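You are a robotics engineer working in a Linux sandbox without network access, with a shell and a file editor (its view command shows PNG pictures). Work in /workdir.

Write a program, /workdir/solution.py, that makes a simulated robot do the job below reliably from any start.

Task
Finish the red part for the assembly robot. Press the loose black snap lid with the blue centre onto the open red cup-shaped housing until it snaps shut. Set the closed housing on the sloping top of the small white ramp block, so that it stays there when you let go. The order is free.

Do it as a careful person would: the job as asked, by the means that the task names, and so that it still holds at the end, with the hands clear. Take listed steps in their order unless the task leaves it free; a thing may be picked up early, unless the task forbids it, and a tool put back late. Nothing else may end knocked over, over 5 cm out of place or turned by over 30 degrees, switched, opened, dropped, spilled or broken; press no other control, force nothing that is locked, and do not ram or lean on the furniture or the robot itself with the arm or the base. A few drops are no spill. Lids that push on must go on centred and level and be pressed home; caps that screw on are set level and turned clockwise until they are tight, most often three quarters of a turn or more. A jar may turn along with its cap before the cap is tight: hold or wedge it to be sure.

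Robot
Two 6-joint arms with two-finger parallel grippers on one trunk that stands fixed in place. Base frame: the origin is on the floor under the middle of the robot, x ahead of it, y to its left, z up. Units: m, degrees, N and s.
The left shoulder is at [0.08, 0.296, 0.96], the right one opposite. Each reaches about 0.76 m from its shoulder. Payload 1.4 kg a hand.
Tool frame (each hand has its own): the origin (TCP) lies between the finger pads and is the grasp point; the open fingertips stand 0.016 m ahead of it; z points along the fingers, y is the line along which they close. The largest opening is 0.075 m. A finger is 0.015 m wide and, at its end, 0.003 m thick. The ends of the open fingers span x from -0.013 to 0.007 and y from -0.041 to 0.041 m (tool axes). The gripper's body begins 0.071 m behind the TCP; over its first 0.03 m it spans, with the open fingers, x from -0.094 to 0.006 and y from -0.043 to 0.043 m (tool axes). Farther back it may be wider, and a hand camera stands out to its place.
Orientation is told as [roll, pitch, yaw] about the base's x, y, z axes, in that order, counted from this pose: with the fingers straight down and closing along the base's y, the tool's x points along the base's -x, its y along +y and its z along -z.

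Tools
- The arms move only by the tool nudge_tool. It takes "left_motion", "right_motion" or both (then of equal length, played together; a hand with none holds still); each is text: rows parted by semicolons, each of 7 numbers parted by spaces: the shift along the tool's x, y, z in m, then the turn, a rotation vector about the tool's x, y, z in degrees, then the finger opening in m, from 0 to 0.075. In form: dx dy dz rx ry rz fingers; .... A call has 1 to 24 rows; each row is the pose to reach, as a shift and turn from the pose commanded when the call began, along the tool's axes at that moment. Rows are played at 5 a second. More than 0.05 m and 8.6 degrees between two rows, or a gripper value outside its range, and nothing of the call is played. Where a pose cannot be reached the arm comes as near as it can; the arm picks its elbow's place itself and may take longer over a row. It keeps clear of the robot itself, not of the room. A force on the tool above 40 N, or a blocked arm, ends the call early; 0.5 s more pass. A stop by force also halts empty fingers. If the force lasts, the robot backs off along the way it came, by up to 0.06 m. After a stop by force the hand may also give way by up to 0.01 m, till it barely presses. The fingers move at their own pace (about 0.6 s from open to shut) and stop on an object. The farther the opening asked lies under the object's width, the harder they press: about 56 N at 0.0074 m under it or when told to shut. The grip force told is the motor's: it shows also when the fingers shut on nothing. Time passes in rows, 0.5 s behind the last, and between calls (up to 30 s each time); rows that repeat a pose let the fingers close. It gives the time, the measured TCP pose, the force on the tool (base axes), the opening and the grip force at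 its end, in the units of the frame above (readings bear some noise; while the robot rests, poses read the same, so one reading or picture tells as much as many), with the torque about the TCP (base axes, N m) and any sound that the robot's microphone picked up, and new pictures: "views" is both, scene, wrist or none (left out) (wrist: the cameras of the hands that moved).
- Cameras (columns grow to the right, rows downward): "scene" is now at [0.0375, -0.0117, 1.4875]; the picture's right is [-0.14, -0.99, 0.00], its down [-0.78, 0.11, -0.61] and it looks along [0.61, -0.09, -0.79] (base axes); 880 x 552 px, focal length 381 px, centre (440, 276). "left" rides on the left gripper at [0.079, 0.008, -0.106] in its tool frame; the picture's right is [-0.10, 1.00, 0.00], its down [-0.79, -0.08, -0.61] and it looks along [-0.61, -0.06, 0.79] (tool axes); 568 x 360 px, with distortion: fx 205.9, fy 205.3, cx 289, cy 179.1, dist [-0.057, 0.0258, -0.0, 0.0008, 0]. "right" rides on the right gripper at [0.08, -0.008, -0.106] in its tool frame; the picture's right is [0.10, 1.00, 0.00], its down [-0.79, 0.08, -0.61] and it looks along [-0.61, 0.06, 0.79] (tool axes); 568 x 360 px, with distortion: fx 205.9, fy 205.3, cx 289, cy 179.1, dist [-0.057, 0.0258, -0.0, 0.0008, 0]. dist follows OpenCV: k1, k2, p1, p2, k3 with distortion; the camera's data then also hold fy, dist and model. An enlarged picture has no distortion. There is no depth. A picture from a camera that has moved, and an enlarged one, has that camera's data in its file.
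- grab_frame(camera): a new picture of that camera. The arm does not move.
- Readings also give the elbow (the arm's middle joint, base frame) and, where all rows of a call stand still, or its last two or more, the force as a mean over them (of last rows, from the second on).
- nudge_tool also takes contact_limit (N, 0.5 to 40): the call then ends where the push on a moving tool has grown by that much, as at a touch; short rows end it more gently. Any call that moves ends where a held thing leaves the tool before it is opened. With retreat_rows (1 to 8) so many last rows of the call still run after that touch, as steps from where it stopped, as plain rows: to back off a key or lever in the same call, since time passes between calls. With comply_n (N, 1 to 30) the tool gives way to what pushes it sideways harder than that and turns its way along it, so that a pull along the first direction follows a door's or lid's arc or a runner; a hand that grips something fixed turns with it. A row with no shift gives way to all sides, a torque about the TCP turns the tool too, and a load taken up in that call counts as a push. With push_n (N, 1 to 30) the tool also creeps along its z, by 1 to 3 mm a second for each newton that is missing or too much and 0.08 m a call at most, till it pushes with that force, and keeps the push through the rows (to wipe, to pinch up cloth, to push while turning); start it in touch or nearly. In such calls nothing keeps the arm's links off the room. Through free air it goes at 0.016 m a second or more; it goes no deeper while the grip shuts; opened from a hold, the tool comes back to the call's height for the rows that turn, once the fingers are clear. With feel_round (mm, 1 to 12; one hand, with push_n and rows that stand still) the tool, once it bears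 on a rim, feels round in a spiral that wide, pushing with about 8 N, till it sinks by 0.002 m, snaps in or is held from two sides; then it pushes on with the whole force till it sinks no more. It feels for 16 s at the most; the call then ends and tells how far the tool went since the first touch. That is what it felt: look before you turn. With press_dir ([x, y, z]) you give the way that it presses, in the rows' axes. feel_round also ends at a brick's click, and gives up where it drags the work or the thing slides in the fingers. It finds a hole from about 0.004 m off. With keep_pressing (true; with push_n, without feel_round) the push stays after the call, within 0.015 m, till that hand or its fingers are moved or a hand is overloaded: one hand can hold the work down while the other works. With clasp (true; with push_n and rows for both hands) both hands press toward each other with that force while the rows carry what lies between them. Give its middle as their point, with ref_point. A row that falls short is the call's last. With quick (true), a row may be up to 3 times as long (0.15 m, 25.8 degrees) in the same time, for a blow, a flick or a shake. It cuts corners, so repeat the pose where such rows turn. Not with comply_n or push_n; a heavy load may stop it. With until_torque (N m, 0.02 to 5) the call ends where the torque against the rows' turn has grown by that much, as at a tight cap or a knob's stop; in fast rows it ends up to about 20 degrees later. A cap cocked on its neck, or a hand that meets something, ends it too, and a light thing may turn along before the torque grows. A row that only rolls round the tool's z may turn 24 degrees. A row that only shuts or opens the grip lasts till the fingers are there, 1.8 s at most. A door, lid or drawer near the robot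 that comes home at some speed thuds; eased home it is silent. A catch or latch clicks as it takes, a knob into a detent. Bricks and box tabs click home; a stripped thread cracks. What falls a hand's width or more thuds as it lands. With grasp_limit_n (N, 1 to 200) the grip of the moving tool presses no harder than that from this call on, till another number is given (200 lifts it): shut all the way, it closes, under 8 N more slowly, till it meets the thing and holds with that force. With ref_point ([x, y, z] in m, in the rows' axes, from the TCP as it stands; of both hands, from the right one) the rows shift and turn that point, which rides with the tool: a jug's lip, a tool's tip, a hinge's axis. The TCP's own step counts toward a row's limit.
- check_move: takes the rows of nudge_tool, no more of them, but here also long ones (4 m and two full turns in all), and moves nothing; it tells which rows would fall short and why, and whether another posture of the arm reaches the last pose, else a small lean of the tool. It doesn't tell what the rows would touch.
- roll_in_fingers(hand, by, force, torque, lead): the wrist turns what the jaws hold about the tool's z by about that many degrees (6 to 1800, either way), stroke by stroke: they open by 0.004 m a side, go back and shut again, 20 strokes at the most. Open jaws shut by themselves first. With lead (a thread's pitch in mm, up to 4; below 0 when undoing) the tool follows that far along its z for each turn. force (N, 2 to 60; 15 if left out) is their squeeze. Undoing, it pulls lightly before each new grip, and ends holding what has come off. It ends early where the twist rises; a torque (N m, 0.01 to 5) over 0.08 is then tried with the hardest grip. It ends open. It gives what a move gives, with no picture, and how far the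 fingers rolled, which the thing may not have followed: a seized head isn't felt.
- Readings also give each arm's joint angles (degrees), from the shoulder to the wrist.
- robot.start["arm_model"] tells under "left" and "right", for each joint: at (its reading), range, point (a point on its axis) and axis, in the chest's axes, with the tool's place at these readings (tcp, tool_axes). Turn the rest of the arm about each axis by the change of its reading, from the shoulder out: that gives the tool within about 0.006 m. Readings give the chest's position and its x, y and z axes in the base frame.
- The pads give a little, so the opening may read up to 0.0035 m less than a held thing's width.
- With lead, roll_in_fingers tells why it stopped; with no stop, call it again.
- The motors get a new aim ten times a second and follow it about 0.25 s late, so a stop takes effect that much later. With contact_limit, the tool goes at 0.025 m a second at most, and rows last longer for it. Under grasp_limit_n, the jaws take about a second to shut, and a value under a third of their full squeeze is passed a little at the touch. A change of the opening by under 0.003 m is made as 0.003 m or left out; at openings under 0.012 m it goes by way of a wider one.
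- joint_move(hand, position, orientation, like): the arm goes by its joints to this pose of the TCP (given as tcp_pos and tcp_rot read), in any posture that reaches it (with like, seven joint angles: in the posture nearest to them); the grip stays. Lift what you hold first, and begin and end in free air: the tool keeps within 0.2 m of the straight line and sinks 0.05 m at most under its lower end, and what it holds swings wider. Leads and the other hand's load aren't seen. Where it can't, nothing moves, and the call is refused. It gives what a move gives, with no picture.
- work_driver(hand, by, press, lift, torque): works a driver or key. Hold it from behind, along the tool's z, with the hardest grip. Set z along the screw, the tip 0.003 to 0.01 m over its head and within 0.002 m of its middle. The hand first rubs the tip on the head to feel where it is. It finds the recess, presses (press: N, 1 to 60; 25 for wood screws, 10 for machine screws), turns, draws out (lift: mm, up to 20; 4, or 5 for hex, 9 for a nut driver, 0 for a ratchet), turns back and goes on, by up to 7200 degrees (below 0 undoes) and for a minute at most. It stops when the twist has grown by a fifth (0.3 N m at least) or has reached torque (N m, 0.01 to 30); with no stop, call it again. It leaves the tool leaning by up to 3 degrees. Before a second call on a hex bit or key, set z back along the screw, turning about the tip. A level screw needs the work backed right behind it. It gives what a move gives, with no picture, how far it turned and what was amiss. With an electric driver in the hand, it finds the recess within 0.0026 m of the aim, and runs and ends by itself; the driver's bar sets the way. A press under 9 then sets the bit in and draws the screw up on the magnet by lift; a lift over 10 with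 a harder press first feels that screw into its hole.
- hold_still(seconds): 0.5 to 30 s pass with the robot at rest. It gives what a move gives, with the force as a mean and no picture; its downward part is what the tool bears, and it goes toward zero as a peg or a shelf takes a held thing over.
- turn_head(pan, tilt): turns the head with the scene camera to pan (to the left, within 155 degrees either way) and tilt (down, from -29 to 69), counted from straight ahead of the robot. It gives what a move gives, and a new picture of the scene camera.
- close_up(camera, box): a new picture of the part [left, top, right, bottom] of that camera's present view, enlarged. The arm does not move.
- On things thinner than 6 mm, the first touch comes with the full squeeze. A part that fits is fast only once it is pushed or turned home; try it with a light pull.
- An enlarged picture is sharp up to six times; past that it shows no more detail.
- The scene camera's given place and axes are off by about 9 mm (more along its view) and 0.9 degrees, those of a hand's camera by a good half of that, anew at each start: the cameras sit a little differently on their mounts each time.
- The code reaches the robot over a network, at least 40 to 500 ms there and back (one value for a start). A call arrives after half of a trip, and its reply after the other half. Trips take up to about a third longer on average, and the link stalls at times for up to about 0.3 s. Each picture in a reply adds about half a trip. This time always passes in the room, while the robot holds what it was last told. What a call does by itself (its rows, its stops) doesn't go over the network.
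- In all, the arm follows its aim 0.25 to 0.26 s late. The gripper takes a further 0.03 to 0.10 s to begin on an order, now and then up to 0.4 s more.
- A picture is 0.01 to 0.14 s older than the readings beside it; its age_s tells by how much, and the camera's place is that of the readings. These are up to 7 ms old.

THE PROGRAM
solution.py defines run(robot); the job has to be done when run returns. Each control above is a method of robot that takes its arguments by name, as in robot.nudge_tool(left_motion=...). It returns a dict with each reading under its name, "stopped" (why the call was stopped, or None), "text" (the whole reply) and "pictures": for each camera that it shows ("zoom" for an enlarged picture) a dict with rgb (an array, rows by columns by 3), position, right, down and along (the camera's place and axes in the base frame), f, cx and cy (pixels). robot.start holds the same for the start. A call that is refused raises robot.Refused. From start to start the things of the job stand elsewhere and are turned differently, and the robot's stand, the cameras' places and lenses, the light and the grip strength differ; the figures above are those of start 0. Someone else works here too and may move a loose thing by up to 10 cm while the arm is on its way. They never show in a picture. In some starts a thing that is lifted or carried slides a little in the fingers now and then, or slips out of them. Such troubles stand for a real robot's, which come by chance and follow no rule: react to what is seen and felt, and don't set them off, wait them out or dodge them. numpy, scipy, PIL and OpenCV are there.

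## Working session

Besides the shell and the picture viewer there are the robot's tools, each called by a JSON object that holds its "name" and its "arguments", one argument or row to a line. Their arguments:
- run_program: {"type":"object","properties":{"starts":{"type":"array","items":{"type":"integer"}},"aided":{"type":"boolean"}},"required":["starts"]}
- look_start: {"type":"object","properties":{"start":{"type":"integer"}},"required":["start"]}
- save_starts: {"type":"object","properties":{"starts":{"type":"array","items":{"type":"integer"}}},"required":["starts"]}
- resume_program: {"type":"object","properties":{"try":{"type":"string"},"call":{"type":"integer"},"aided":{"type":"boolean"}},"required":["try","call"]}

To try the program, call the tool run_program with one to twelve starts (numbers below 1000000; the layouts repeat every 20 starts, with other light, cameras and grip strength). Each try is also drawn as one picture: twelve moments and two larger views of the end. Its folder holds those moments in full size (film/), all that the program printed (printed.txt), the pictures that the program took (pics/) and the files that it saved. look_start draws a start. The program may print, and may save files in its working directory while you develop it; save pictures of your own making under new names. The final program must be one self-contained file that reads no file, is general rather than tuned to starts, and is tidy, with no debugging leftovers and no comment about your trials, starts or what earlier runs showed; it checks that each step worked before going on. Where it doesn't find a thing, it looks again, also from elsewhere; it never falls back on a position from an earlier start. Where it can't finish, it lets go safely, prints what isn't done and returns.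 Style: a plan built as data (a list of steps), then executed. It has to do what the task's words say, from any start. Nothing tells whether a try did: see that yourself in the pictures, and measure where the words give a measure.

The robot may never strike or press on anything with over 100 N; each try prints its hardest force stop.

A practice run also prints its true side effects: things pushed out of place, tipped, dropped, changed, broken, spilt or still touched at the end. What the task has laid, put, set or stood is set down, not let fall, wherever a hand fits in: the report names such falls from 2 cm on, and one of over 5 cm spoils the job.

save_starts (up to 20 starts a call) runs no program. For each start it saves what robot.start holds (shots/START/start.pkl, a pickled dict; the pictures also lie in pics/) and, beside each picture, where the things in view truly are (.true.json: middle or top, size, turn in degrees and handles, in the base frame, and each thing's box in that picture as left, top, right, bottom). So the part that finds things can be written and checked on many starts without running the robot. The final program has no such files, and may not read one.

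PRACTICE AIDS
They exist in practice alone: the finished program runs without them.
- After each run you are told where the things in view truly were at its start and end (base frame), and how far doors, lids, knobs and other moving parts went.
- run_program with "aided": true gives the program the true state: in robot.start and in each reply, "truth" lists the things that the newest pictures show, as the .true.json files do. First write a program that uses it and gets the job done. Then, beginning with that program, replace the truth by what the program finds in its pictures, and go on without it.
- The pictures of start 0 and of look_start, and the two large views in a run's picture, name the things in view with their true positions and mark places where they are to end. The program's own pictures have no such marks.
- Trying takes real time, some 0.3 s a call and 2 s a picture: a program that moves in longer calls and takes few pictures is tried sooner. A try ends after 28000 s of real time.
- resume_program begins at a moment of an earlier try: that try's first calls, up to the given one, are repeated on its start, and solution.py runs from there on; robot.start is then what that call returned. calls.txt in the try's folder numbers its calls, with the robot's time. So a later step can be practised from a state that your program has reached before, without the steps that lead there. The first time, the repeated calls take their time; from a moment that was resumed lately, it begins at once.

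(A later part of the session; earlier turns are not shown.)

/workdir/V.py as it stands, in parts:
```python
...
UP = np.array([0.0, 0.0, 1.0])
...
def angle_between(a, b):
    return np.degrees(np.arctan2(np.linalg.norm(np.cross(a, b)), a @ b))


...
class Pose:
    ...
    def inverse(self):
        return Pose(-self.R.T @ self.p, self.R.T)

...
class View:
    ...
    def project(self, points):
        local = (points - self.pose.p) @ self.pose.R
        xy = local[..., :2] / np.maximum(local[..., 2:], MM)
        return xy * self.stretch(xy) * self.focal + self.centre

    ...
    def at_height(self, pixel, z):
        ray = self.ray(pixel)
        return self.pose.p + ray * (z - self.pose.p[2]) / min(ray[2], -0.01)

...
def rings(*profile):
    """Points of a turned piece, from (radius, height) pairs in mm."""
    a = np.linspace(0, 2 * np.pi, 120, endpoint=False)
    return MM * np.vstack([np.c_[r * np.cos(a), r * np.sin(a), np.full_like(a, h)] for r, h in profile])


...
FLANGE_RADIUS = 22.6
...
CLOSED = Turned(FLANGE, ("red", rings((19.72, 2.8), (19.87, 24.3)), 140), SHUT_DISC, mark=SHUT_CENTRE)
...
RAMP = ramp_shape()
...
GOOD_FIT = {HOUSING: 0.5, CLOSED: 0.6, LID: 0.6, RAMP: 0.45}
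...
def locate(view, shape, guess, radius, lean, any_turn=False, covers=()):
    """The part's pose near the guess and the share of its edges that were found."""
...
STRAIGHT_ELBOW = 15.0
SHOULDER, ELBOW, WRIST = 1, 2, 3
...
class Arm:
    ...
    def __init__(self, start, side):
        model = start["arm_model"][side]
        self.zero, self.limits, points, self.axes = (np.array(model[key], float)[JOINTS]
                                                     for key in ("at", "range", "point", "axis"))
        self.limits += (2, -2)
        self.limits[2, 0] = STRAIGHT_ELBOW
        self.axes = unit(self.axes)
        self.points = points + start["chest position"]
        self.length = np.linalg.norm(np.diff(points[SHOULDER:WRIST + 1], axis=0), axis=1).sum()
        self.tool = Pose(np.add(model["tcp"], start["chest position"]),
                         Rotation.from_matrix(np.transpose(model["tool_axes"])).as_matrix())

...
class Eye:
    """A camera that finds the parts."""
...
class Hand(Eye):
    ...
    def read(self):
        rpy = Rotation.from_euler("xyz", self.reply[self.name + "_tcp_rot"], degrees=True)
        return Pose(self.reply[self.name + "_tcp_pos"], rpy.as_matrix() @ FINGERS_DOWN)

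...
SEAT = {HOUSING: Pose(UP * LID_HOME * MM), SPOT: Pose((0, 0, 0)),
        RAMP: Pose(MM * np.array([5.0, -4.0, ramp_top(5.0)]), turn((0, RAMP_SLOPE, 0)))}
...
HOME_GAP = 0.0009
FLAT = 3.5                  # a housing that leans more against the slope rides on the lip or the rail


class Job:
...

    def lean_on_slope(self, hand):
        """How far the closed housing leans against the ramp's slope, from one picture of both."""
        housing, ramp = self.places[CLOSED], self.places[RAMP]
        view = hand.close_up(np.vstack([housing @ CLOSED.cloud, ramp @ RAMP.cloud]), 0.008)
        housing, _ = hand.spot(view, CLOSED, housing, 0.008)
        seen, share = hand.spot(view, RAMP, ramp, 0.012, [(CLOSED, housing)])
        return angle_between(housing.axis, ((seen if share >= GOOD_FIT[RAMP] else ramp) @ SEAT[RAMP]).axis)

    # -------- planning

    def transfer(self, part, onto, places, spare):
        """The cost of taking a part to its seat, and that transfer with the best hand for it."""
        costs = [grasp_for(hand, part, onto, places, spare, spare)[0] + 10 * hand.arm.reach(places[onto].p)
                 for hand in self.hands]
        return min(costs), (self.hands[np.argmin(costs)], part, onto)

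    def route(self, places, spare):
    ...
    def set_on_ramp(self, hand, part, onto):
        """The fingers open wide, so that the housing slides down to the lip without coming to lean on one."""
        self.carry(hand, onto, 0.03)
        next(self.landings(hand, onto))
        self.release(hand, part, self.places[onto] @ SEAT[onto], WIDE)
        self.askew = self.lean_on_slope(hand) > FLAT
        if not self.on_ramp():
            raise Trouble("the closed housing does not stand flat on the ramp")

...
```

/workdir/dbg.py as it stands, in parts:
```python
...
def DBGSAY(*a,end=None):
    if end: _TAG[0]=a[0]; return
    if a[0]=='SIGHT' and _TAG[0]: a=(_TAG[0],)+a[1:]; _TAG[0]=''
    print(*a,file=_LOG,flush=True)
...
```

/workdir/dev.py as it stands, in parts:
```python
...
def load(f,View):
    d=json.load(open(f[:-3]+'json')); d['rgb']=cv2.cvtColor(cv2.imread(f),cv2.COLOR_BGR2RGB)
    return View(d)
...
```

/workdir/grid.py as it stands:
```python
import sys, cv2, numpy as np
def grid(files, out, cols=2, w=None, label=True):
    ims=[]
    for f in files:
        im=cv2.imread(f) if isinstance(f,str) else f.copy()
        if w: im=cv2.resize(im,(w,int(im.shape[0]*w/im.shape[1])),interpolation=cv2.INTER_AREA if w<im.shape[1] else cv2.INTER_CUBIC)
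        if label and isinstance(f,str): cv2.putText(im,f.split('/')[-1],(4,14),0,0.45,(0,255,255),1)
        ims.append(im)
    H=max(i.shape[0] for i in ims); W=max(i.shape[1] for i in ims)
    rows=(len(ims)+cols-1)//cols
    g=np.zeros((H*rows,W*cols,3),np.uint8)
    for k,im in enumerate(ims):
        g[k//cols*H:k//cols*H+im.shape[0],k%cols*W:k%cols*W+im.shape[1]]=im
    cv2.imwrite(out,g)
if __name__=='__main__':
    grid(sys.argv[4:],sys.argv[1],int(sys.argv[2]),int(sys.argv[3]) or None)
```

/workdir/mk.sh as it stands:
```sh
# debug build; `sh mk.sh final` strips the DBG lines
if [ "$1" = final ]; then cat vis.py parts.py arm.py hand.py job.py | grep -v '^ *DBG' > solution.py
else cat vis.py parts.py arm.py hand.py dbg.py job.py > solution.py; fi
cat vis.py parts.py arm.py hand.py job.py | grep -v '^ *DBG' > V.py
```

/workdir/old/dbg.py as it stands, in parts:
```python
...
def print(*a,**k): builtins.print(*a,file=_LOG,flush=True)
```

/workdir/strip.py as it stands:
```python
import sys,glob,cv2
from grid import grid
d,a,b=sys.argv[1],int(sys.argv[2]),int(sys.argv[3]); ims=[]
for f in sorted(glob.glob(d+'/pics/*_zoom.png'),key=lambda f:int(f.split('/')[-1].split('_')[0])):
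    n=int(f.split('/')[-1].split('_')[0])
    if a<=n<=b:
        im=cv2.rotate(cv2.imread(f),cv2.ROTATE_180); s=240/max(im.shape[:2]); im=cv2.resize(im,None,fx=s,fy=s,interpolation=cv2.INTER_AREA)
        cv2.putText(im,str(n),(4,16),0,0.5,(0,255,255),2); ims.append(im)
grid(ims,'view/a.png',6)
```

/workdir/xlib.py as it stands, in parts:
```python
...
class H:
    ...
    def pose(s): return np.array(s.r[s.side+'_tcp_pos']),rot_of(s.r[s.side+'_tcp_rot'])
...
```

View /workdir/view/a.png

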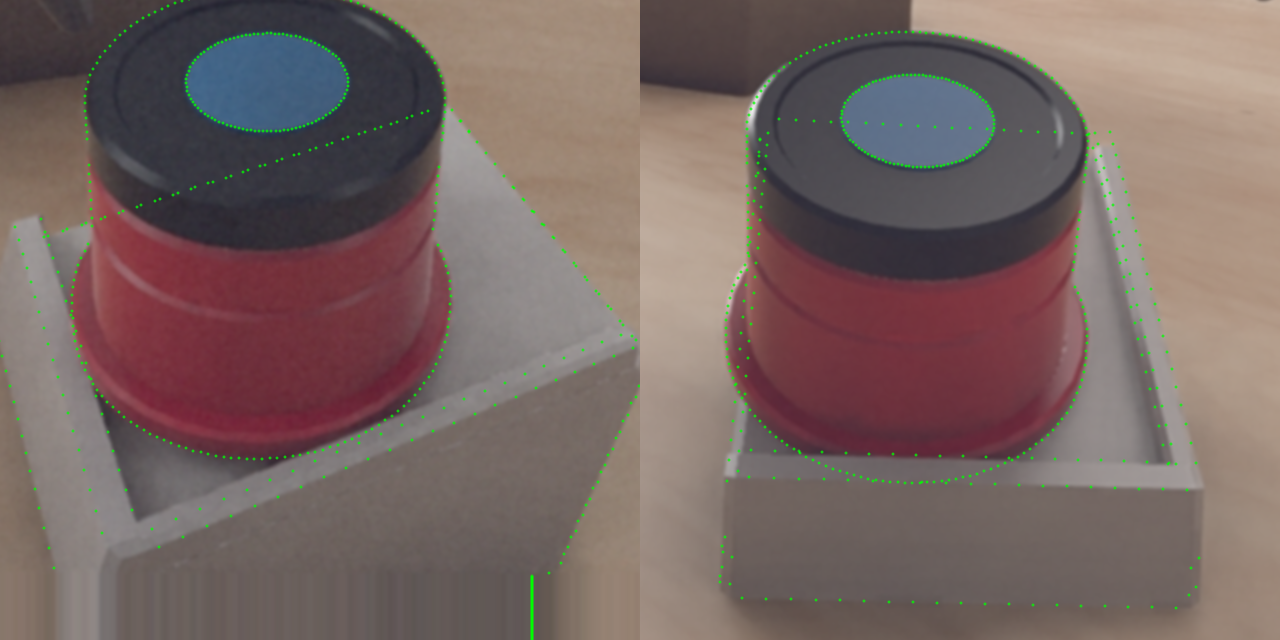

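```bash
cd /workdir && export OMP_NUM_THREADS=1 && python3 - <<'EOF'
s=open('job.py').read()
def rep(a,b):
    global s
    assert s.count(a)==1,(s.count(a),a)
    s=s.replace(a,b)
i=s.index("    def lean_on_slope"); j=s.index("    # -------- planning")
s=s[:i]+'''    def stands_askew(self, hand):
        """Whether the closed housing rides on the ramp's lip or rail, from one picture of both."""
        housing, ramp = self.places[CLOSED], self.places[RAMP]
        view = hand.close_up(np.vstack([housing @ CLOSED.cloud, ramp @ RAMP.cloud]), 0.008)
        housing, _ = hand.spot(view, CLOSED, housing, 0.008)
        seen, share = hand.spot(view, RAMP, ramp, 0.012, [(CLOSED, housing)])
        on_slope = ((seen if share >= GOOD_FIT[RAMP] else ramp) @ SEAT[RAMP]).inverse() @ housing
        raised = (on_slope @ rings((FLANGE_RADIUS, 0)))[:, 2].max()
        DBGSAY("FLAT", (on_slope.p * 1000).round(1), round(angle_between(on_slope.axis, UP), 1), round(raised * 1000, 1), round(share, 2))
        return angle_between(on_slope.axis, UP) > ASKEW_LEAN and raised > ASKEW_GAP

'''+s[j:]
rep("FLAT = 3.5                  # a housing that leans more against the slope rides on the lip or the rail\n","ASKEW_LEAN, ASKEW_GAP = 3.5, 0.002\n")
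rep("self.askew = self.lean_on_slope(hand) > FLAT","self.askew = self.stands_askew(hand)")
open('job.py','w').write(s)
s=open('arm.py').read()
rep("self.limits[2, 0] = STRAIGHT_ELBOW","self.limits[ELBOW, 0] = STRAIGHT_ELBOW")
open('arm.py','w').write(s)
EOF
sh mk.sh final && cat > t18.py <<'EOF'
import pickle,numpy as np
from V import *
class H:
    lean=6
    def __init__(s,v): s.v=v
    def close_up(s,*a): return s.v
    spot=Eye.spot
out=[]
for name,v,h0,ramp in pickle.load(open('flat_cases.pkl','rb')):
    v.rgb=v.rgb.astype(np.float32); j=Job.__new__(Job); j.places={CLOSED:h0,RAMP:ramp}
    out.append((name,bool(j.stands_askew(H(v)))))
print(len(out),[n for n,a in out if a])
EOF
python3 t18.py; cp solution.py keep/final_ctx7_b.py
```

```text
64 ['034_start251']
```

{"name": "run_program", "arguments": {
  "starts": [292,293,294,295,296,297,298,299,300,301,302,303]
}}

```text
start 292: the program ran to its end; ended at 152 s after 149 calls; force stops 0; side effects: none; picture: runs/037_start292/film.png
truly, at the start (base frame, m): flanged housing middle [0.539, 0.066, 0.932], turned -66.0 degrees; steep ramp block middle [0.429, 0.203, 0.938], turned -93.0 degrees; card box middle [0.645, 0.288, 0.95], turned 21.0 degrees; bench scale tare button middle [0.594, -0.553, 0.939], slid to -0.0 (shut 0.0, open 0.002); fixture board middle [0.669, 0.524, 0.923], turned 0.0 degrees
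truly, at the end (base frame, m): flanged housing middle [0.423, 0.194, 0.951], turned -47.0 degrees; steep ramp block middle [0.429, 0.203, 0.938], turned -93.0 degrees; snap lid middle [0.423, 0.188, 0.964], turned 48.0 degrees; bench scale tare button middle [0.594, -0.553, 0.939], slid to -0.0 (shut 0.0, open 0.002); workpiece middle [0.499, 0.76, 0.933], turned 50.0 degrees; workpiece middle [0.473, 0.796, 0.933], turned 0.0 degrees; small plastic case middle [0.407, 0.618, 0.662], turned 0.0 degrees; fixture board middle [0.669, 0.524, 0.923], turned 0.0 degrees; card box middle [0.645, 0.288, 0.95], turned 21.0 degrees; bench scale middle [0.68, -0.498, 0.929], turned -90.0 degrees
truly, parts that move: bench scale tare button slides from 0 (shut) to 2 (open) mm: -0 at the start, -0 to -0 on the way, -0 at the end
Done: the lid is snapped shut and the closed housing stands on the ramp.

start 293: the program ran to its end; ended at 383 s after 230 calls; force stops 0; side effects: none; picture: runs/037_start293/film.png
truly, at the start (base frame, m): flanged housing middle [0.48, 0.004, 0.932], turned -56.0 degrees; steep ramp block middle [0.513, 0.176, 0.938], turned 158.0 degrees; card box middle [0.645, 0.338, 0.95], turned 21.0 degrees; snap lid middle [0.5, -0.173, 0.925], turned 0.0 degrees; bench scale tare button middle [0.594, -0.623, 0.939], slid to -0.0 (shut 0.0, open 0.002)
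truly, at the end (base frame, m): flanged housing middle [0.505, 0.185, 0.951], turned -36.0 degrees; steep ramp block middle [0.512, 0.176, 0.938], turned 158.0 degrees; snap lid middle [0.5, 0.187, 0.964], turned 59.0 degrees; bench scale tare button middle [0.594, -0.623, 0.939], slid to -0.0 (shut 0.0, open 0.002); card box middle [0.645, 0.338, 0.95], turned 21.0 degrees; workpiece middle [0.499, 0.81, 0.933], turned 50.0 degrees; blue kit tray middle [0.665, -0.368, 0.926], turned 0.0 degrees; workpiece middle [0.665, -0.343, 0.936], turned 120.0 degrees; fixture board middle [0.669, 0.574, 0.923], turned 0.0 degrees; small plastic case middle [0.407, 0.668, 0.662], turned 0.0 degrees
truly, parts that move: bench scale tare button slides from 0 (shut) to 2 (open) mm: -0 at the start, -0 to -0 on the way, -0 at the end; feed belt key slides from 0 (shut) to 3 (open) mm: -0 at the start, -0 to -0 on the way, -0 at the end; place key slides from 0 (shut) to 3 (open) mm: -0 at the start, -0 to -0 on the way, -0 at the end
A step failed: the housing is hard to reach.
A step failed: the housing is hard to reach.
Done: the lid is snapped shut and the closed housing stands on the ramp.

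start 294: the program ran to its end; ended at 198 s after 198 calls; force stops 0; side effects: ramp steep was pushed out of place; picture: runs/037_start294/film.png
truly, at the start (base frame, m): flanged housing middle [0.534, 0.161, 0.932], turned -86.0 degrees; steep ramp block middle [0.438, 0.165, 0.938], turned 2.0 degrees; card box middle [0.645, 0.388, 0.95], turned 21.0 degrees; snap lid middle [0.5, 0.013, 0.925], turned 0.0 degrees; bench scale tare button middle [0.594, -0.437, 0.939], slid to -0.0 (shut 0.0, open 0.002)
truly, at the end (base frame, m): flanged housing middle [0.402, 0.092, 0.951], turned -97.0 degrees; steep ramp block middle [0.391, 0.095, 0.938], turned 7.0 degrees; bench scale tare button middle [0.594, -0.437, 0.939], slid to -0.0 (shut 0.0, open 0.002); snap lid middle [0.407, 0.092, 0.964], turned 4.0 degrees; card box middle [0.645, 0.388, 0.95], turned 21.0 degrees
truly, parts that move: bench scale tare button slides from 0 (shut) to 2 (open) mm: -0 at the start, -0 to -0 on the way, -0 at the end
A step failed: a part has been moved.
A step failed: the ramp is not where it was.
Done: the lid is snapped shut and the closed housing stands on the ramp.

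start 295: the program ran to its end; ended at 328 s after 200 calls; force stops 0; side effects: none; picture: runs/037_start295/film.png
truly, at the start (base frame, m): flanged housing middle [0.508, 0.031, 0.932], turned -104.0 degrees; steep ramp block middle [0.559, 0.201, 0.938], turned -14.0 degrees; bench scale tare button middle [0.594, -0.531, 0.939], slid to -0.0 (shut 0.0, open 0.002); card box middle [0.645, 0.438, 0.95], turned 21.0 degrees; snap lid middle [0.5, -0.081, 0.925], turned 0.0 degrees
truly, at the end (base frame, m): flanged housing middle [0.57, 0.198, 0.951], turned -63.0 degrees; steep ramp block middle [0.56, 0.2, 0.938], turned -15.0 degrees; bench scale tare button middle [0.594, -0.531, 0.939], slid to -0.0 (shut 0.0, open 0.002); card box middle [0.645, 0.438, 0.95], turned 21.0 degrees; snap lid middle [0.575, 0.196, 0.964], turned 55.0 degrees; gauge probe middle [0.655, -0.625, 1.092], slid to -0.0 (shut 0.0, open 0.05)
truly, parts that move: bench scale tare button slides from 0 (shut) to 2 (open) mm: -0 at the start, -0 to -0 on the way, -0 at the end; feed belt key slides from 0 (shut) to 3 (open) mm: -0 at the start, -0 to -0 on the way, -0 at the end; gauge probe slides from 0 (shut) to 50 (open) mm: -0 at the start, -0 to -0 on the way, -0 at the end; place key slides from 0 (shut) to 3 (open) mm: -0 at the start, -0 to -0 on the way, -0 at the end; main switch turns from 0 (shut) to 90 (open) degrees: 90 at the start, 90 to 90 on the way, 90 at the end; index key slides from 0 (shut) to 3 (open) mm: -0 at the start, -0 to -0 on the way, -0 at the end
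A step failed: the housing is not where it was.
A step failed: the closed housing does not stand flat on the ramp.
A step failed: the closed housing seems to have been moved.
Done: the lid is snapped shut and the closed housing stands on the ramp.

start 296: the program ran to its end; ended at 172 s after 143 calls; force stops 0; side effects: none; picture: runs/037_start296/film.png
truly, at the start (base frame, m): flanged housing middle [0.498, 0.092, 0.932], turned -173.0 degrees; steep ramp block middle [0.492, 0.36, 0.938], turned -34.0 degrees; snap lid middle [0.5, 0.025, 0.925], turned 0.0 degrees; card box middle [0.645, 0.388, 0.95], turned 21.0 degrees; bench scale tare button middle [0.594, -0.425, 0.939], slid to -0.0 (shut 0.0, open 0.002)
truly, at the end (base frame, m): flanged housing middle [0.498, 0.353, 0.951], turned -138.0 degrees; steep ramp block middle [0.492, 0.36, 0.938], turned -34.0 degrees; snap lid middle [0.503, 0.35, 0.964], turned 43.0 degrees; bench scale tare button middle [0.594, -0.425, 0.939], slid to -0.0 (shut 0.0, open 0.002); card box middle [0.645, 0.388, 0.95], turned 21.0 degrees
truly, parts that move: bench scale tare button slides from 0 (shut) to 2 (open) mm: -0 at the start, -0 to -0 on the way, -0 at the end
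A step failed: the ramp is not where it was.
Done: the lid is snapped shut and the closed housing stands on the ramp.

start 297: the program ran to its end; ended at 146 s after 111 calls; force stops 0; side effects: none; picture: runs/037_start297/film.png
truly, at the start (base frame, m): flanged housing middle [0.502, -0.059, 0.932], turned 82.0 degrees; steep ramp block middle [0.52, 0.049, 0.938], turned 23.0 degrees; card box middle [0.645, 0.238, 0.95], turned 21.0 degrees; bench scale tare button middle [0.594, -0.585, 0.939], slid to -0.0 (shut 0.0, open 0.002); fixture board middle [0.669, 0.474, 0.923], turned 0.0 degrees; snap lid middle [0.5, -0.135, 0.925], turned 0.0 degrees
truly, at the end (base frame, m): flanged housing middle [0.532, 0.047, 0.951], turned 89.0 degrees; steep ramp block middle [0.52, 0.049, 0.938], turned 23.0 degrees; workpiece middle [0.499, 0.71, 0.933], turned 50.0 degrees; workpiece middle [0.473, 0.746, 0.933], turned 0.0 degrees; bench scale tare button middle [0.594, -0.585, 0.939], slid to -0.0 (shut 0.0, open 0.002); small plastic case middle [0.407, 0.568, 0.662], turned 0.0 degrees; fixture board middle [0.669, 0.474, 0.923], turned 0.0 degrees; blue kit tray middle [0.665, -0.33, 0.926], turned 0.0 degrees
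truly, parts that move: bench scale tare button slides from 0 (shut) to 2 (open) mm: -0 at the start, -0 to -0 on the way, -0 at the end
Done: the lid is snapped shut and the closed housing stands on the ramp.

start 298: the program ran to its end; ended at 164 s after 141 calls; force stops 0; side effects: none; picture: runs/037_start298/film.png
truly, at the start (base frame, m): flanged housing middle [0.56, 0.097, 0.932], turned -35.0 degrees; steep ramp block middle [0.432, 0.126, 0.938], turned -175.0 degrees; card box middle [0.645, 0.338, 0.95], turned 21.0 degrees; bench scale tare button middle [0.594, -0.515, 0.939], slid to -0.0 (shut 0.0, open 0.002); snap lid middle [0.5, -0.065, 0.925], turned 0.0 degrees
truly, at the end (base frame, m): flanged housing middle [0.422, 0.129, 0.951], turned -16.0 degrees; steep ramp block middle [0.432, 0.126, 0.938], turned -175.0 degrees; snap lid middle [0.416, 0.129, 0.964], turned 38.0 degrees; card box middle [0.645, 0.338, 0.95], turned 21.0 degrees; bench scale middle [0.68, -0.46, 0.929], turned -90.0 degrees; fixture board middle [0.669, 0.574, 0.923], turned 0.0 degrees
truly, parts that move: bench scale tare button slides from 0 (shut) to 2 (open) mm: -0 at the start, -0 to -0 on the way, -0 at the end; feed belt key slides from 0 (shut) to 3 (open) mm: -0 at the start, -0 to -0 on the way, -0 at the end
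A step failed: the housing seems to have been moved.
Done: the lid is snapped shut and the closed housing stands on the ramp.

start 299: the program ran to its end; ended at 174 s after 130 calls; force stops 0; side effects: none; picture: runs/037_start299/film.png
truly, at the start (base frame, m): flanged housing middle [0.456, -0.086, 0.932], turned -138.0 degrees; steep ramp block middle [0.495, 0.101, 0.938], turned -64.0 degrees; card box middle [0.645, 0.338, 0.95], turned 21.0 degrees; snap lid middle [0.5, -0.187, 0.925], turned 0.0 degrees; bench scale tare button middle [0.594, -0.637, 0.939], slid to -0.0 (shut 0.0, open 0.002)
truly, at the end (base frame, m): flanged housing middle [0.498, 0.092, 0.951], turned -116.0 degrees; steep ramp block middle [0.495, 0.101, 0.938], turned -64.0 degrees; bench scale tare button middle [0.594, -0.637, 0.939], slid to -0.0 (shut 0.0, open 0.002); card box middle [0.645, 0.338, 0.95], turned 21.0 degrees; workpiece middle [0.499, 0.81, 0.933], turned 50.0 degrees; blue kit tray middle [0.665, -0.382, 0.926], turned 0.0 degrees; workpiece middle [0.665, -0.357, 0.936], turned 120.0 degrees; fixture board middle [0.669, 0.574, 0.923], turned 0.0 degrees
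truly, parts that move: bench scale tare button slides from 0 (shut) to 2 (open) mm: -0 at the start, -0 to -0 on the way, -0 at the end; feed belt key slides from 0 (shut) to 3 (open) mm: -0 at the start, -0 to -0 on the way, -0 at the end; place key slides from 0 (shut) to 3 (open) mm: -0 at the start, -0 to -0 on the way, -0 at the end
Done: the lid is snapped shut and the closed housing stands on the ramp.

start 300: the program ran to its end; ended at 298 s after 207 calls; force stops 0; side effects: none; picture: runs/037_start300/film.png
truly, at the start (base frame, m): flanged housing middle [0.514, -0.045, 0.932], turned 53.0 degrees; steep ramp block middle [0.576, 0.085, 0.938], turned 52.0 degrees; snap lid middle [0.55, -0.111, 0.925], turned 0.0 degrees; card box middle [0.695, 0.288, 0.95], turned 21.0 degrees; workpiece middle [0.715, -0.281, 0.936], turned 120.0 degrees; blue kit tray middle [0.715, -0.306, 0.926], turned 0.0 degrees
truly, at the end (base frame, m): flanged housing middle [0.583, 0.093, 0.951], turned 86.0 degrees; steep ramp block middle [0.576, 0.086, 0.938], turned 52.0 degrees; bench scale tare button middle [0.644, -0.561, 0.939], slid to -0.0 (shut 0.0, open 0.002); workpiece middle [0.549, 0.76, 0.933], turned 50.0 degrees; workpiece middle [0.523, 0.796, 0.933], turned 0.0 degrees
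truly, parts that move: bench scale tare button slides from 0 (shut) to 2 (open) mm: -0 at the start, -0 to -0 on the way, -0 at the end; feed belt key slides from 0 (shut) to 3 (open) mm: -0 at the start, -0 to -0 on the way, -0 at the end
A step failed: the housing is not where it was.
Done: the lid is snapped shut and the closed housing stands on the ramp.

start 301: the program ran to its end; ended at 209 s after 210 calls; force stops 0; side effects: none; picture: runs/037_start301/film.png
truly, at the start (base frame, m): flanged housing middle [0.479, 0.077, 0.932], turned 113.0 degrees; steep ramp block middle [0.48, 0.168, 0.938], turned -149.0 degrees; card box middle [0.645, 0.288, 0.95], turned 21.0 degrees; bench scale tare button middle [0.594, -0.537, 0.939], slid to -0.0 (shut 0.0, open 0.002); fixture board middle [0.669, 0.524, 0.923], turned 0.0 degrees; snap lid middle [0.5, -0.087, 0.925], turned 0.0 degrees
truly, at the end (base frame, m): flanged housing middle [0.526, 0.155, 0.951], turned 121.0 degrees; steep ramp block middle [0.536, 0.155, 0.938], turned -155.0 degrees; bench scale tare button middle [0.594, -0.537, 0.939], slid to -0.0 (shut 0.0, open 0.002); snap lid middle [0.521, 0.153, 0.964], turned 44.0 degrees; workpiece middle [0.499, 0.76, 0.933], turned 50.0 degrees; small plastic case middle [0.407, 0.618, 0.662], turned 0.0 degrees; card box middle [0.645, 0.288, 0.95], turned 21.0 degrees; fixture board middle [0.669, 0.524, 0.923], turned 0.0 degrees; bench scale middle [0.68, -0.482, 0.929], turned -90.0 degrees
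truly, parts that move: bench scale tare button slides from 0 (shut) to 2 (open) mm: -0 at the start, -0 to -0 on the way, -0 at the end
A step failed: a part has been moved.
Done: the lid is snapped shut and the closed housing stands on the ramp.

start 302: the program ran to its end; ended at 167 s after 134 calls; force stops 0; side effects: none; picture: runs/037_start302/film.png
truly, at the start (base frame, m): flanged housing middle [0.555, 0.004, 0.932], turned -167.0 degrees; steep ramp block middle [0.478, 0.235, 0.938], turned -104.0 degrees; card box middle [0.645, 0.338, 0.95], turned 21.0 degrees; snap lid middle [0.5, -0.064, 0.925], turned 0.0 degrees
truly, at the end (base frame, m): flanged housing middle [0.474, 0.226, 0.951], turned -144.0 degrees; steep ramp block middle [0.478, 0.235, 0.938], turned -104.0 degrees; snap lid middle [0.473, 0.221, 0.964], turned 51.0 degrees; bench scale tare button middle [0.594, -0.514, 0.939], slid to -0.0 (shut 0.0, open 0.002); card box middle [0.645, 0.338, 0.95], turned 21.0 degrees; workpiece middle [0.499, 0.81, 0.933], turned 50.0 degrees; bench scale middle [0.68, -0.459, 0.929], turned -90.0 degrees; fixture board middle [0.669, 0.574, 0.923], turned 0.0 degrees
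truly, parts that move: bench scale tare button slides from 0 (shut) to 2 (open) mm: -0 at the start, -0 to -0 on the way, -0 at the end; feed belt key slides from 0 (shut) to 3 (open) mm: -0 at the start, -0 to -0 on the way, -0 at the end
Done: the lid is snapped shut and the closed housing stands on the ramp.

start 303: the program ran to its end; ended at 221 s after 147 calls; force stops 0; side effects: none; picture: runs/037_start303/film.png
truly, at the start (base frame, m): flanged housing middle [0.463, -0.079, 0.932], turned 124.0 degrees; steep ramp block middle [0.491, 0.164, 0.938], turned 13.0 degrees; card box middle [0.645, 0.338, 0.95], turned 21.0 degrees; bench scale tare button middle [0.594, -0.603, 0.939], slid to -0.0 (shut 0.0, open 0.002); snap lid middle [0.5, -0.153, 0.925], turned 0.0 degrees
truly, at the end (base frame, m): flanged housing middle [0.502, 0.159, 0.951], turned 145.0 degrees; steep ramp block middle [0.491, 0.164, 0.938], turned 13.0 degrees; bench scale tare button middle [0.594, -0.603, 0.939], slid to -0.0 (shut 0.0, open 0.002); snap lid middle [0.508, 0.16, 0.964], turned 37.0 degrees; card box middle [0.645, 0.338, 0.95], turned 21.0 degrees; workpiece middle [0.499, 0.81, 0.933], turned 50.0 degrees
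truly, parts that move: bench scale tare button slides from 0 (shut) to 2 (open) mm: -0 at the start, -0 to -0 on the way, -0 at the end; feed belt key slides from 0 (shut) to 3 (open) mm: -0 at the start, -0 to -0 on the way, -0 at the end; place key slides from 0 (shut) to 3 (open) mm: -0 at the start, -0 to -0 on the way, -0 at the end
Done: the lid is snapped shut and the closed housing stands on the ramp.
```

```bash
cd /workdir; d=runs/037_start294; ls $d/film; ls $d/pics | grep scene.png | tr '\n' ' '; python3 - <<'EOF'
import glob,cv2
from grid import grid
ims=[]
for f in sorted(glob.glob('runs/037_start294/pics/*_scene.png')):
    im=cv2.imread(f)[150:400,220:560]; im=cv2.resize(im,None,fx=1.0,fy=1.0)
    cv2.putText(im,f.split('/')[-1][:3],(4,16),0,0.5,(0,255,255),2); ims.append(im)
grid(ims,'view/a.png',4)
EOF
```

```text
00_0s.png
01_13s.png
02_31s.png
03_55s.png
04_71s.png
05_77s.png
06_96s.png
07_113s.png
08_131s.png
09_158s.png
10_187s.png
11_198s.png
000_scene.png 002_scene.png 007_scene.png 079_scene.png 084_scene.png 085_scene.png 089_scene.png 122_scene.png 147_scene.png 152_scene.png 216_scene.png 221_scene.png 
```

View /workdir/view/a.png

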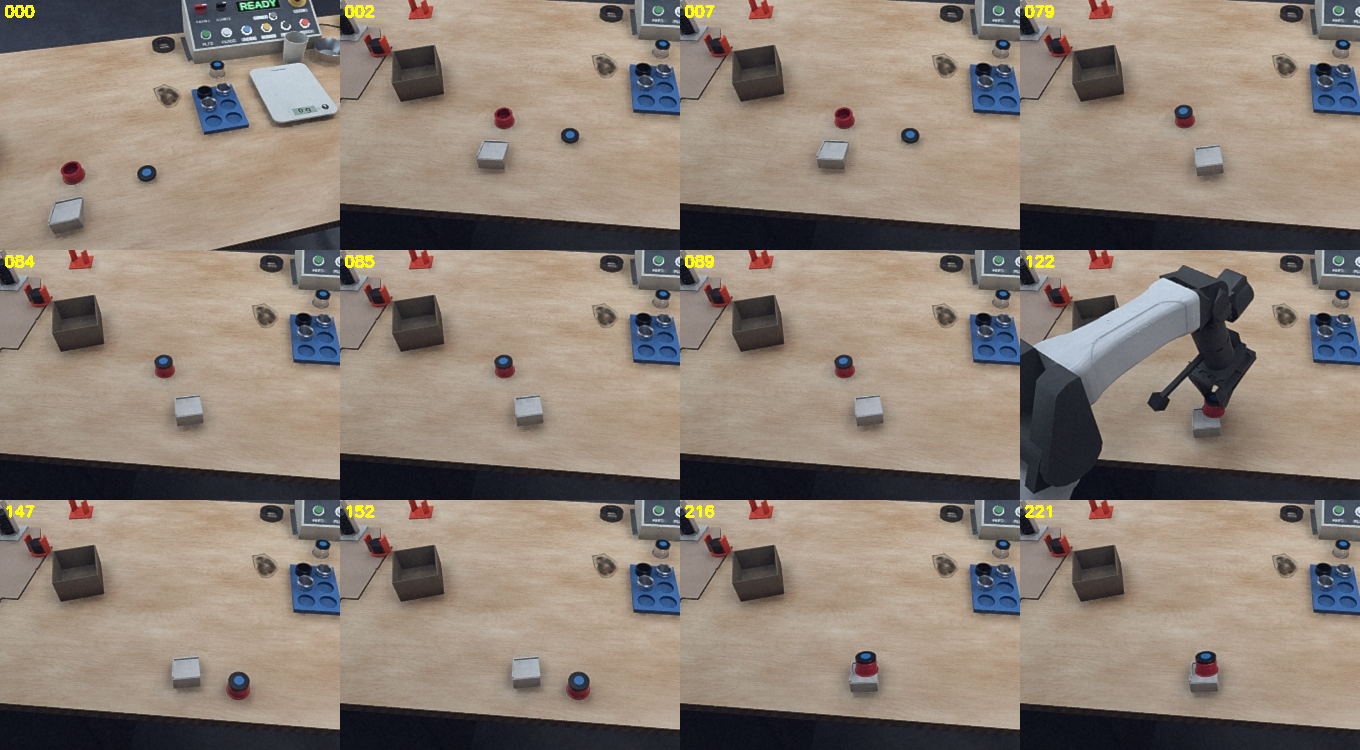

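View /workdir/runs/037_start294/film.png

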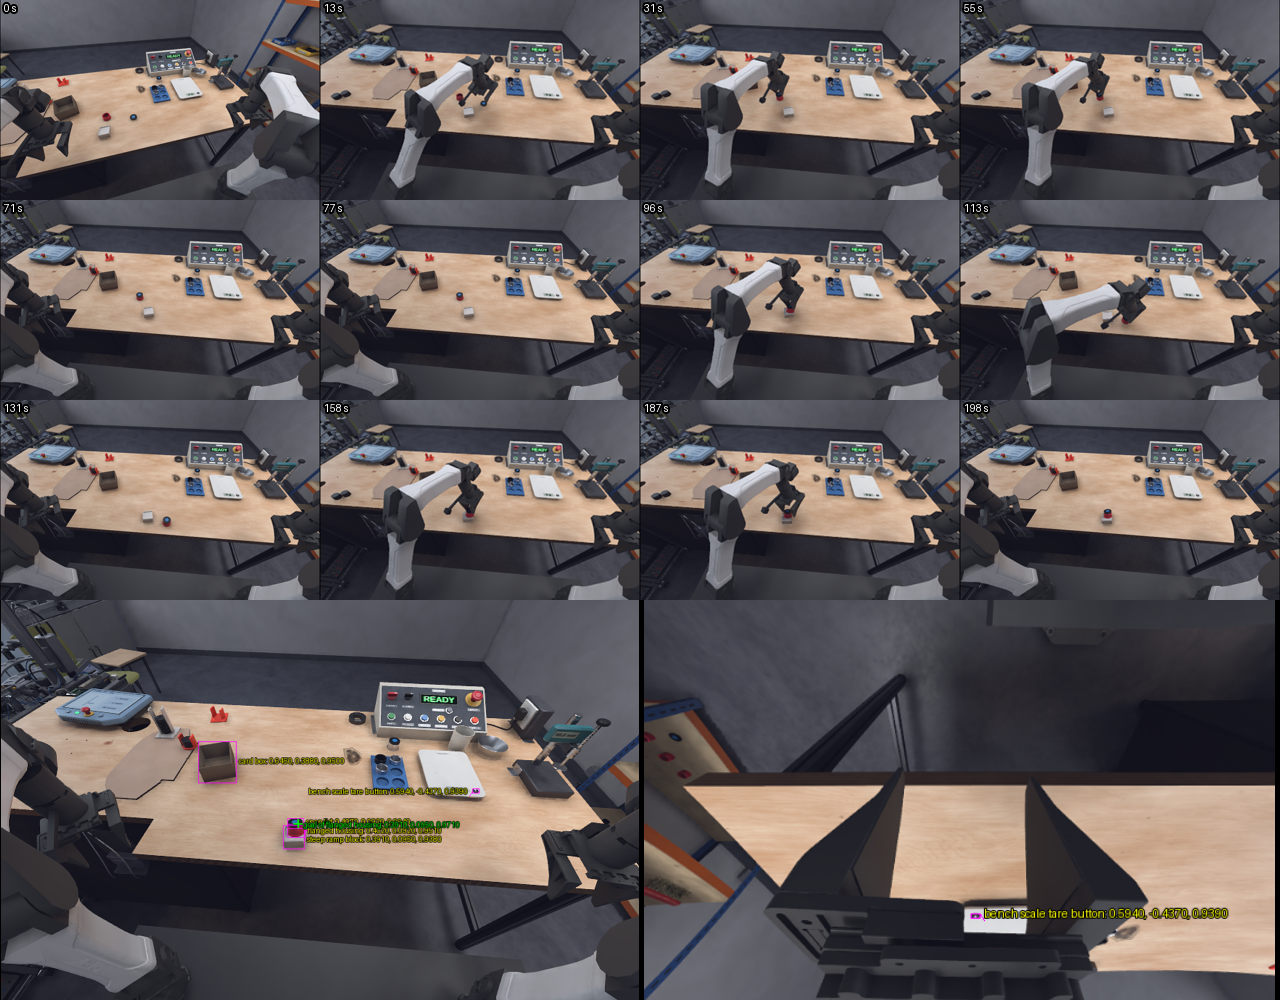

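```bash
cd /workdir && export OMP_NUM_THREADS=1 && python3 - <<'EOF'
import glob,json,numpy as np
from V import *
import dev
for f in sorted(glob.glob('runs/037_start294/pics/*_zoom.png')):
    v=dev.load(f,View)
    if v.pose.p[2]<1.3: continue
    g=Pose(v.at_height(v.size/2,0.94)-UP*0.02)
    if g.p[0]>0.5 or g.p[1]<0.05: continue
    p,s=locate(v,RAMP,g,0.03,1.5,True)
    if s>0.45: print(f[-12:],v.at_height(v.project(p.p),0.92).round(4),round(np.degrees(np.arctan2(p.R[1,0],p.R[0,0]))),round(s,2))
EOF
python3 strip.py runs/037_start294 108 215; sed -n '95,200p' runs/037_start294/calls.txt | awk '{printf "%s:%s:%s ",$1,$2,substr($4,1,1)}'
```

```text
003_zoom.png [0.4262 0.1768 0.92  ] 3 0.84
080_zoom.png [0.4185 0.104  0.92  ] 14 0.79
086_zoom.png [0.4185 0.104  0.92  ] 14 0.77
148_zoom.png [0.3902 0.1044 0.92  ] 12 0.78
150_zoom.png [0.3902 0.1043 0.92  ] 11 0.79
217_zoom.png [0.3804 0.1068 0.92  ] 8 0.67
219_zoom.png [0.3804 0.1068 0.92  ] 8 0.66
220_zoom.png [0.3804 0.1068 0.92  ] 8 0.68
95:93.3:n 96:93.4:c 97:96.2:n 98:96.2:c 99:98.2:n 100:98.9:n 101:99.0:c 102:101.8:n 103:101.8:c 104:104.0:n 105:104.7:n 106:104.8:c 107:106.7:n 108:106.8:g 109:108.1:n 110:109.2:n 111:109.3:c 112:111.6:n 113:111.6:c 114:113.1:n 115:114.0:n 116:115.0:n 117:116.0:n 118:117.0:n 119:117.9:n 120:118.7:n 121:119.4:n 122:119.5:c 123:120.6:n 124:122.0:n 125:123.5:n 126:123.6:c 127:125.0:n 128:128.9:n 129:129.6:n 130:130.7:t 131:130.8:c 132:131.7:c 133:132.9:c 134:134.0:c 135:134.3:g 136:139.0:n 137:139.1:c 138:139.4:c 139:140.8:n 140:140.8:c 141:142.1:n 142:142.3:c 143:143.7:n 144:143.8:c 145:145.5:n 146:145.5:c 147:147.7:n 148:147.8:c 149:147.9:c 150:148.6:c 151:150.3:n 152:150.4:c 153:152.1:n 154:152.1:c 155:153.8:n 156:153.8:c 157:155.9:n 158:156.0:c 159:158.4:n 160:158.5:c 161:160.4:n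 162:160.4:c 163:162.9:n 164:162.9:c 165:164.8:n 166:164.9:c 167:167.2:n 168:167.3:c 169:169.1:n 170:169.1:c 171:170.6:n 172:170.6:c 173:172.9:n 174:172.9:c 175:174.8:n 176:174.8:c 177:176.8:n 178:176.8:c 179:178.9:n 180:179.0:c 181:180.6:n 182:181.4:n 183:181.4:c 184:183.2:n 185:183.2:c 186:184.8:n 187:186.6:n 188:188.1:n 189:188.2:c 190:188.3:c 191:193.1:n 192:193.8:n 193:194.9:t 194:195.0:c 195:195.9:c 196:197.0:c 197:197.9:c 198:198.1:g 
```

View /workdir/view/a.png

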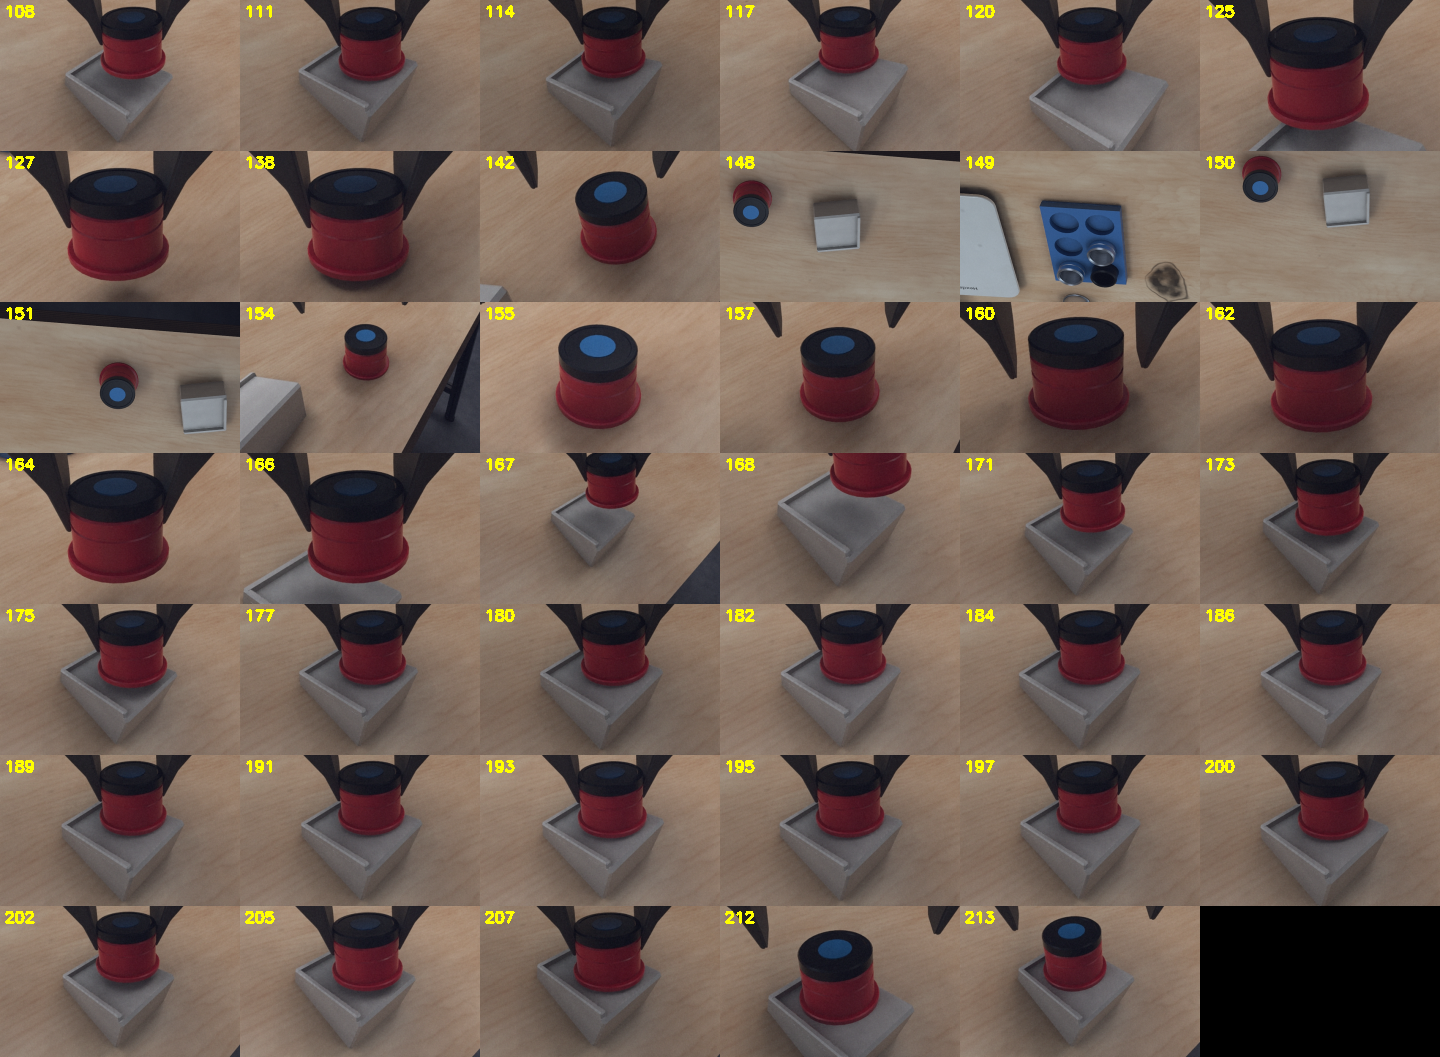

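```bash
cd /workdir && sh mk.sh
```

```text
(no output)
```

{"name": "run_program", "arguments": {
  "starts": [294,295,293]
}}

```text
start 294: the program ran to its end; ended at 247 s after 252 calls; force stops 0; side effects: none; picture: runs/038_start294/film.png
truly, at the start (base frame, m): flanged housing middle [0.534, 0.161, 0.932], turned -86.0 degrees; steep ramp block middle [0.438, 0.165, 0.938], turned 2.0 degrees; card box middle [0.645, 0.388, 0.95], turned 21.0 degrees; snap lid middle [0.5, 0.013, 0.925], turned 0.0 degrees; bench scale tare button middle [0.594, -0.437, 0.939], slid to -0.0 (shut 0.0, open 0.002)
truly, at the end (base frame, m): flanged housing middle [0.417, 0.227, 0.951], turned -86.0 degrees; steep ramp block middle [0.407, 0.233, 0.938], turned 1.0 degrees; snap lid middle [0.423, 0.227, 0.964], turned 17.0 degrees; bench scale tare button middle [0.594, -0.437, 0.939], slid to -0.0 (shut 0.0, open 0.002); card box middle [0.645, 0.388, 0.95], turned 21.0 degrees
truly, parts that move: bench scale tare button slides from 0 (shut) to 2 (open) mm: -0 at the start, -0 to -0 on the way, -0 at the end
A step failed: a part has been moved.
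Done: the lid is snapped shut and the closed housing stands on the ramp.

start 295: the program ran to its end; ended at 344 s after 242 calls; force stops 0; side effects: none; picture: runs/038_start295/film.png
truly, at the start (base frame, m): flanged housing middle [0.508, 0.031, 0.932], turned -104.0 degrees; steep ramp block middle [0.559, 0.201, 0.938], turned -14.0 degrees; bench scale tare button middle [0.594, -0.531, 0.939], slid to -0.0 (shut 0.0, open 0.002); card box middle [0.645, 0.438, 0.95], turned 21.0 degrees; snap lid middle [0.5, -0.081, 0.925], turned 0.0 degrees
truly, at the end (base frame, m): flanged housing middle [0.567, 0.192, 0.951], turned -83.0 degrees; steep ramp block middle [0.559, 0.201, 0.938], turned -14.0 degrees; bench scale tare button middle [0.594, -0.531, 0.939], slid to -0.0 (shut 0.0, open 0.002); card box middle [0.645, 0.438, 0.95], turned 21.0 degrees; snap lid middle [0.572, 0.191, 0.964], turned 51.0 degrees; gauge probe middle [0.655, -0.625, 1.092], slid to -0.0 (shut 0.0, open 0.05); bench scale middle [0.68, -0.476, 0.929], turned -90.0 degrees
truly, parts that move: bench scale tare button slides from 0 (shut) to 2 (open) mm: -0 at the start, -0 to -0 on the way, -0 at the end; feed belt key slides from 0 (shut) to 3 (open) mm: -0 at the start, -0 to -0 on the way, -0 at the end; gauge probe slides from 0 (shut) to 50 (open) mm: -0 at the start, -0 to -0 on the way, -0 at the end; place key slides from 0 (shut) to 3 (open) mm: -0 at the start, -0 to -0 on the way, -0 at the end; index key slides from 0 (shut) to 3 (open) mm: -0 at the start, -0 to -0 on the way, -0 at the end
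Done: the lid is snapped shut and the closed housing stands on the ramp.

start 293: the program ran to its end; ended at 860 s after 574 calls; force stops 0; side effects: ramp steep was pushed out of place; picture: runs/038_start293/film.png
truly, at the start (base frame, m): flanged housing middle [0.48, 0.004, 0.932], turned -56.0 degrees; steep ramp block middle [0.513, 0.176, 0.938], turned 158.0 degrees; card box middle [0.645, 0.338, 0.95], turned 21.0 degrees; snap lid middle [0.5, -0.173, 0.925], turned 0.0 degrees; bench scale tare button middle [0.594, -0.623, 0.939], slid to -0.0 (shut 0.0, open 0.002)
truly, at the end (base frame, m): flanged housing middle [0.375, 0.262, 0.932], turned -25.0 degrees; steep ramp block middle [0.62, 0.157, 0.938], turned 137.0 degrees; bench scale tare button middle [0.594, -0.623, 0.939], slid to -0.0 (shut 0.0, open 0.002); card box middle [0.645, 0.338, 0.95], turned 21.0 degrees; blue kit tray middle [0.665, -0.368, 0.926], turned 0.0 degrees; workpiece middle [0.665, -0.343, 0.936], turned 120.0 degrees; workpiece middle [0.499, 0.81, 0.933], turned 50.0 degrees
truly, parts that move: bench scale tare button slides from 0 (shut) to 2 (open) mm: -0 at the start, -0 to -0 on the way, -0 at the end; feed belt key slides from 0 (shut) to 3 (open) mm: -0 at the start, -0 to -0 on the way, -0 at the end; place key slides from 0 (shut) to 3 (open) mm: -0 at the start, -0 to -0 on the way, -0 at the end
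A step failed: the closed housing does not come down on the middle of the ramp.
A step failed: the closed housing is not where it was.
A step failed: the closed housing cannot be seen.
A step failed: the closed housing cannot be seen.
A step failed: the closed housing cannot be seen.
A step failed: the closed housing cannot be seen.
A step failed: the closed housing cannot be seen.
A step failed: the closed housing cannot be seen.
A step failed: the closed housing cannot be seen.
A step failed: the closed housing cannot be seen.
A step failed: the closed housing cannot be seen.
A step failed: the closed housing cannot be seen.
A step failed: the closed housing cannot be seen.
A step failed: the closed housing cannot be seen.
Not done: the closed housing is not seen to stand on the ramp.
```

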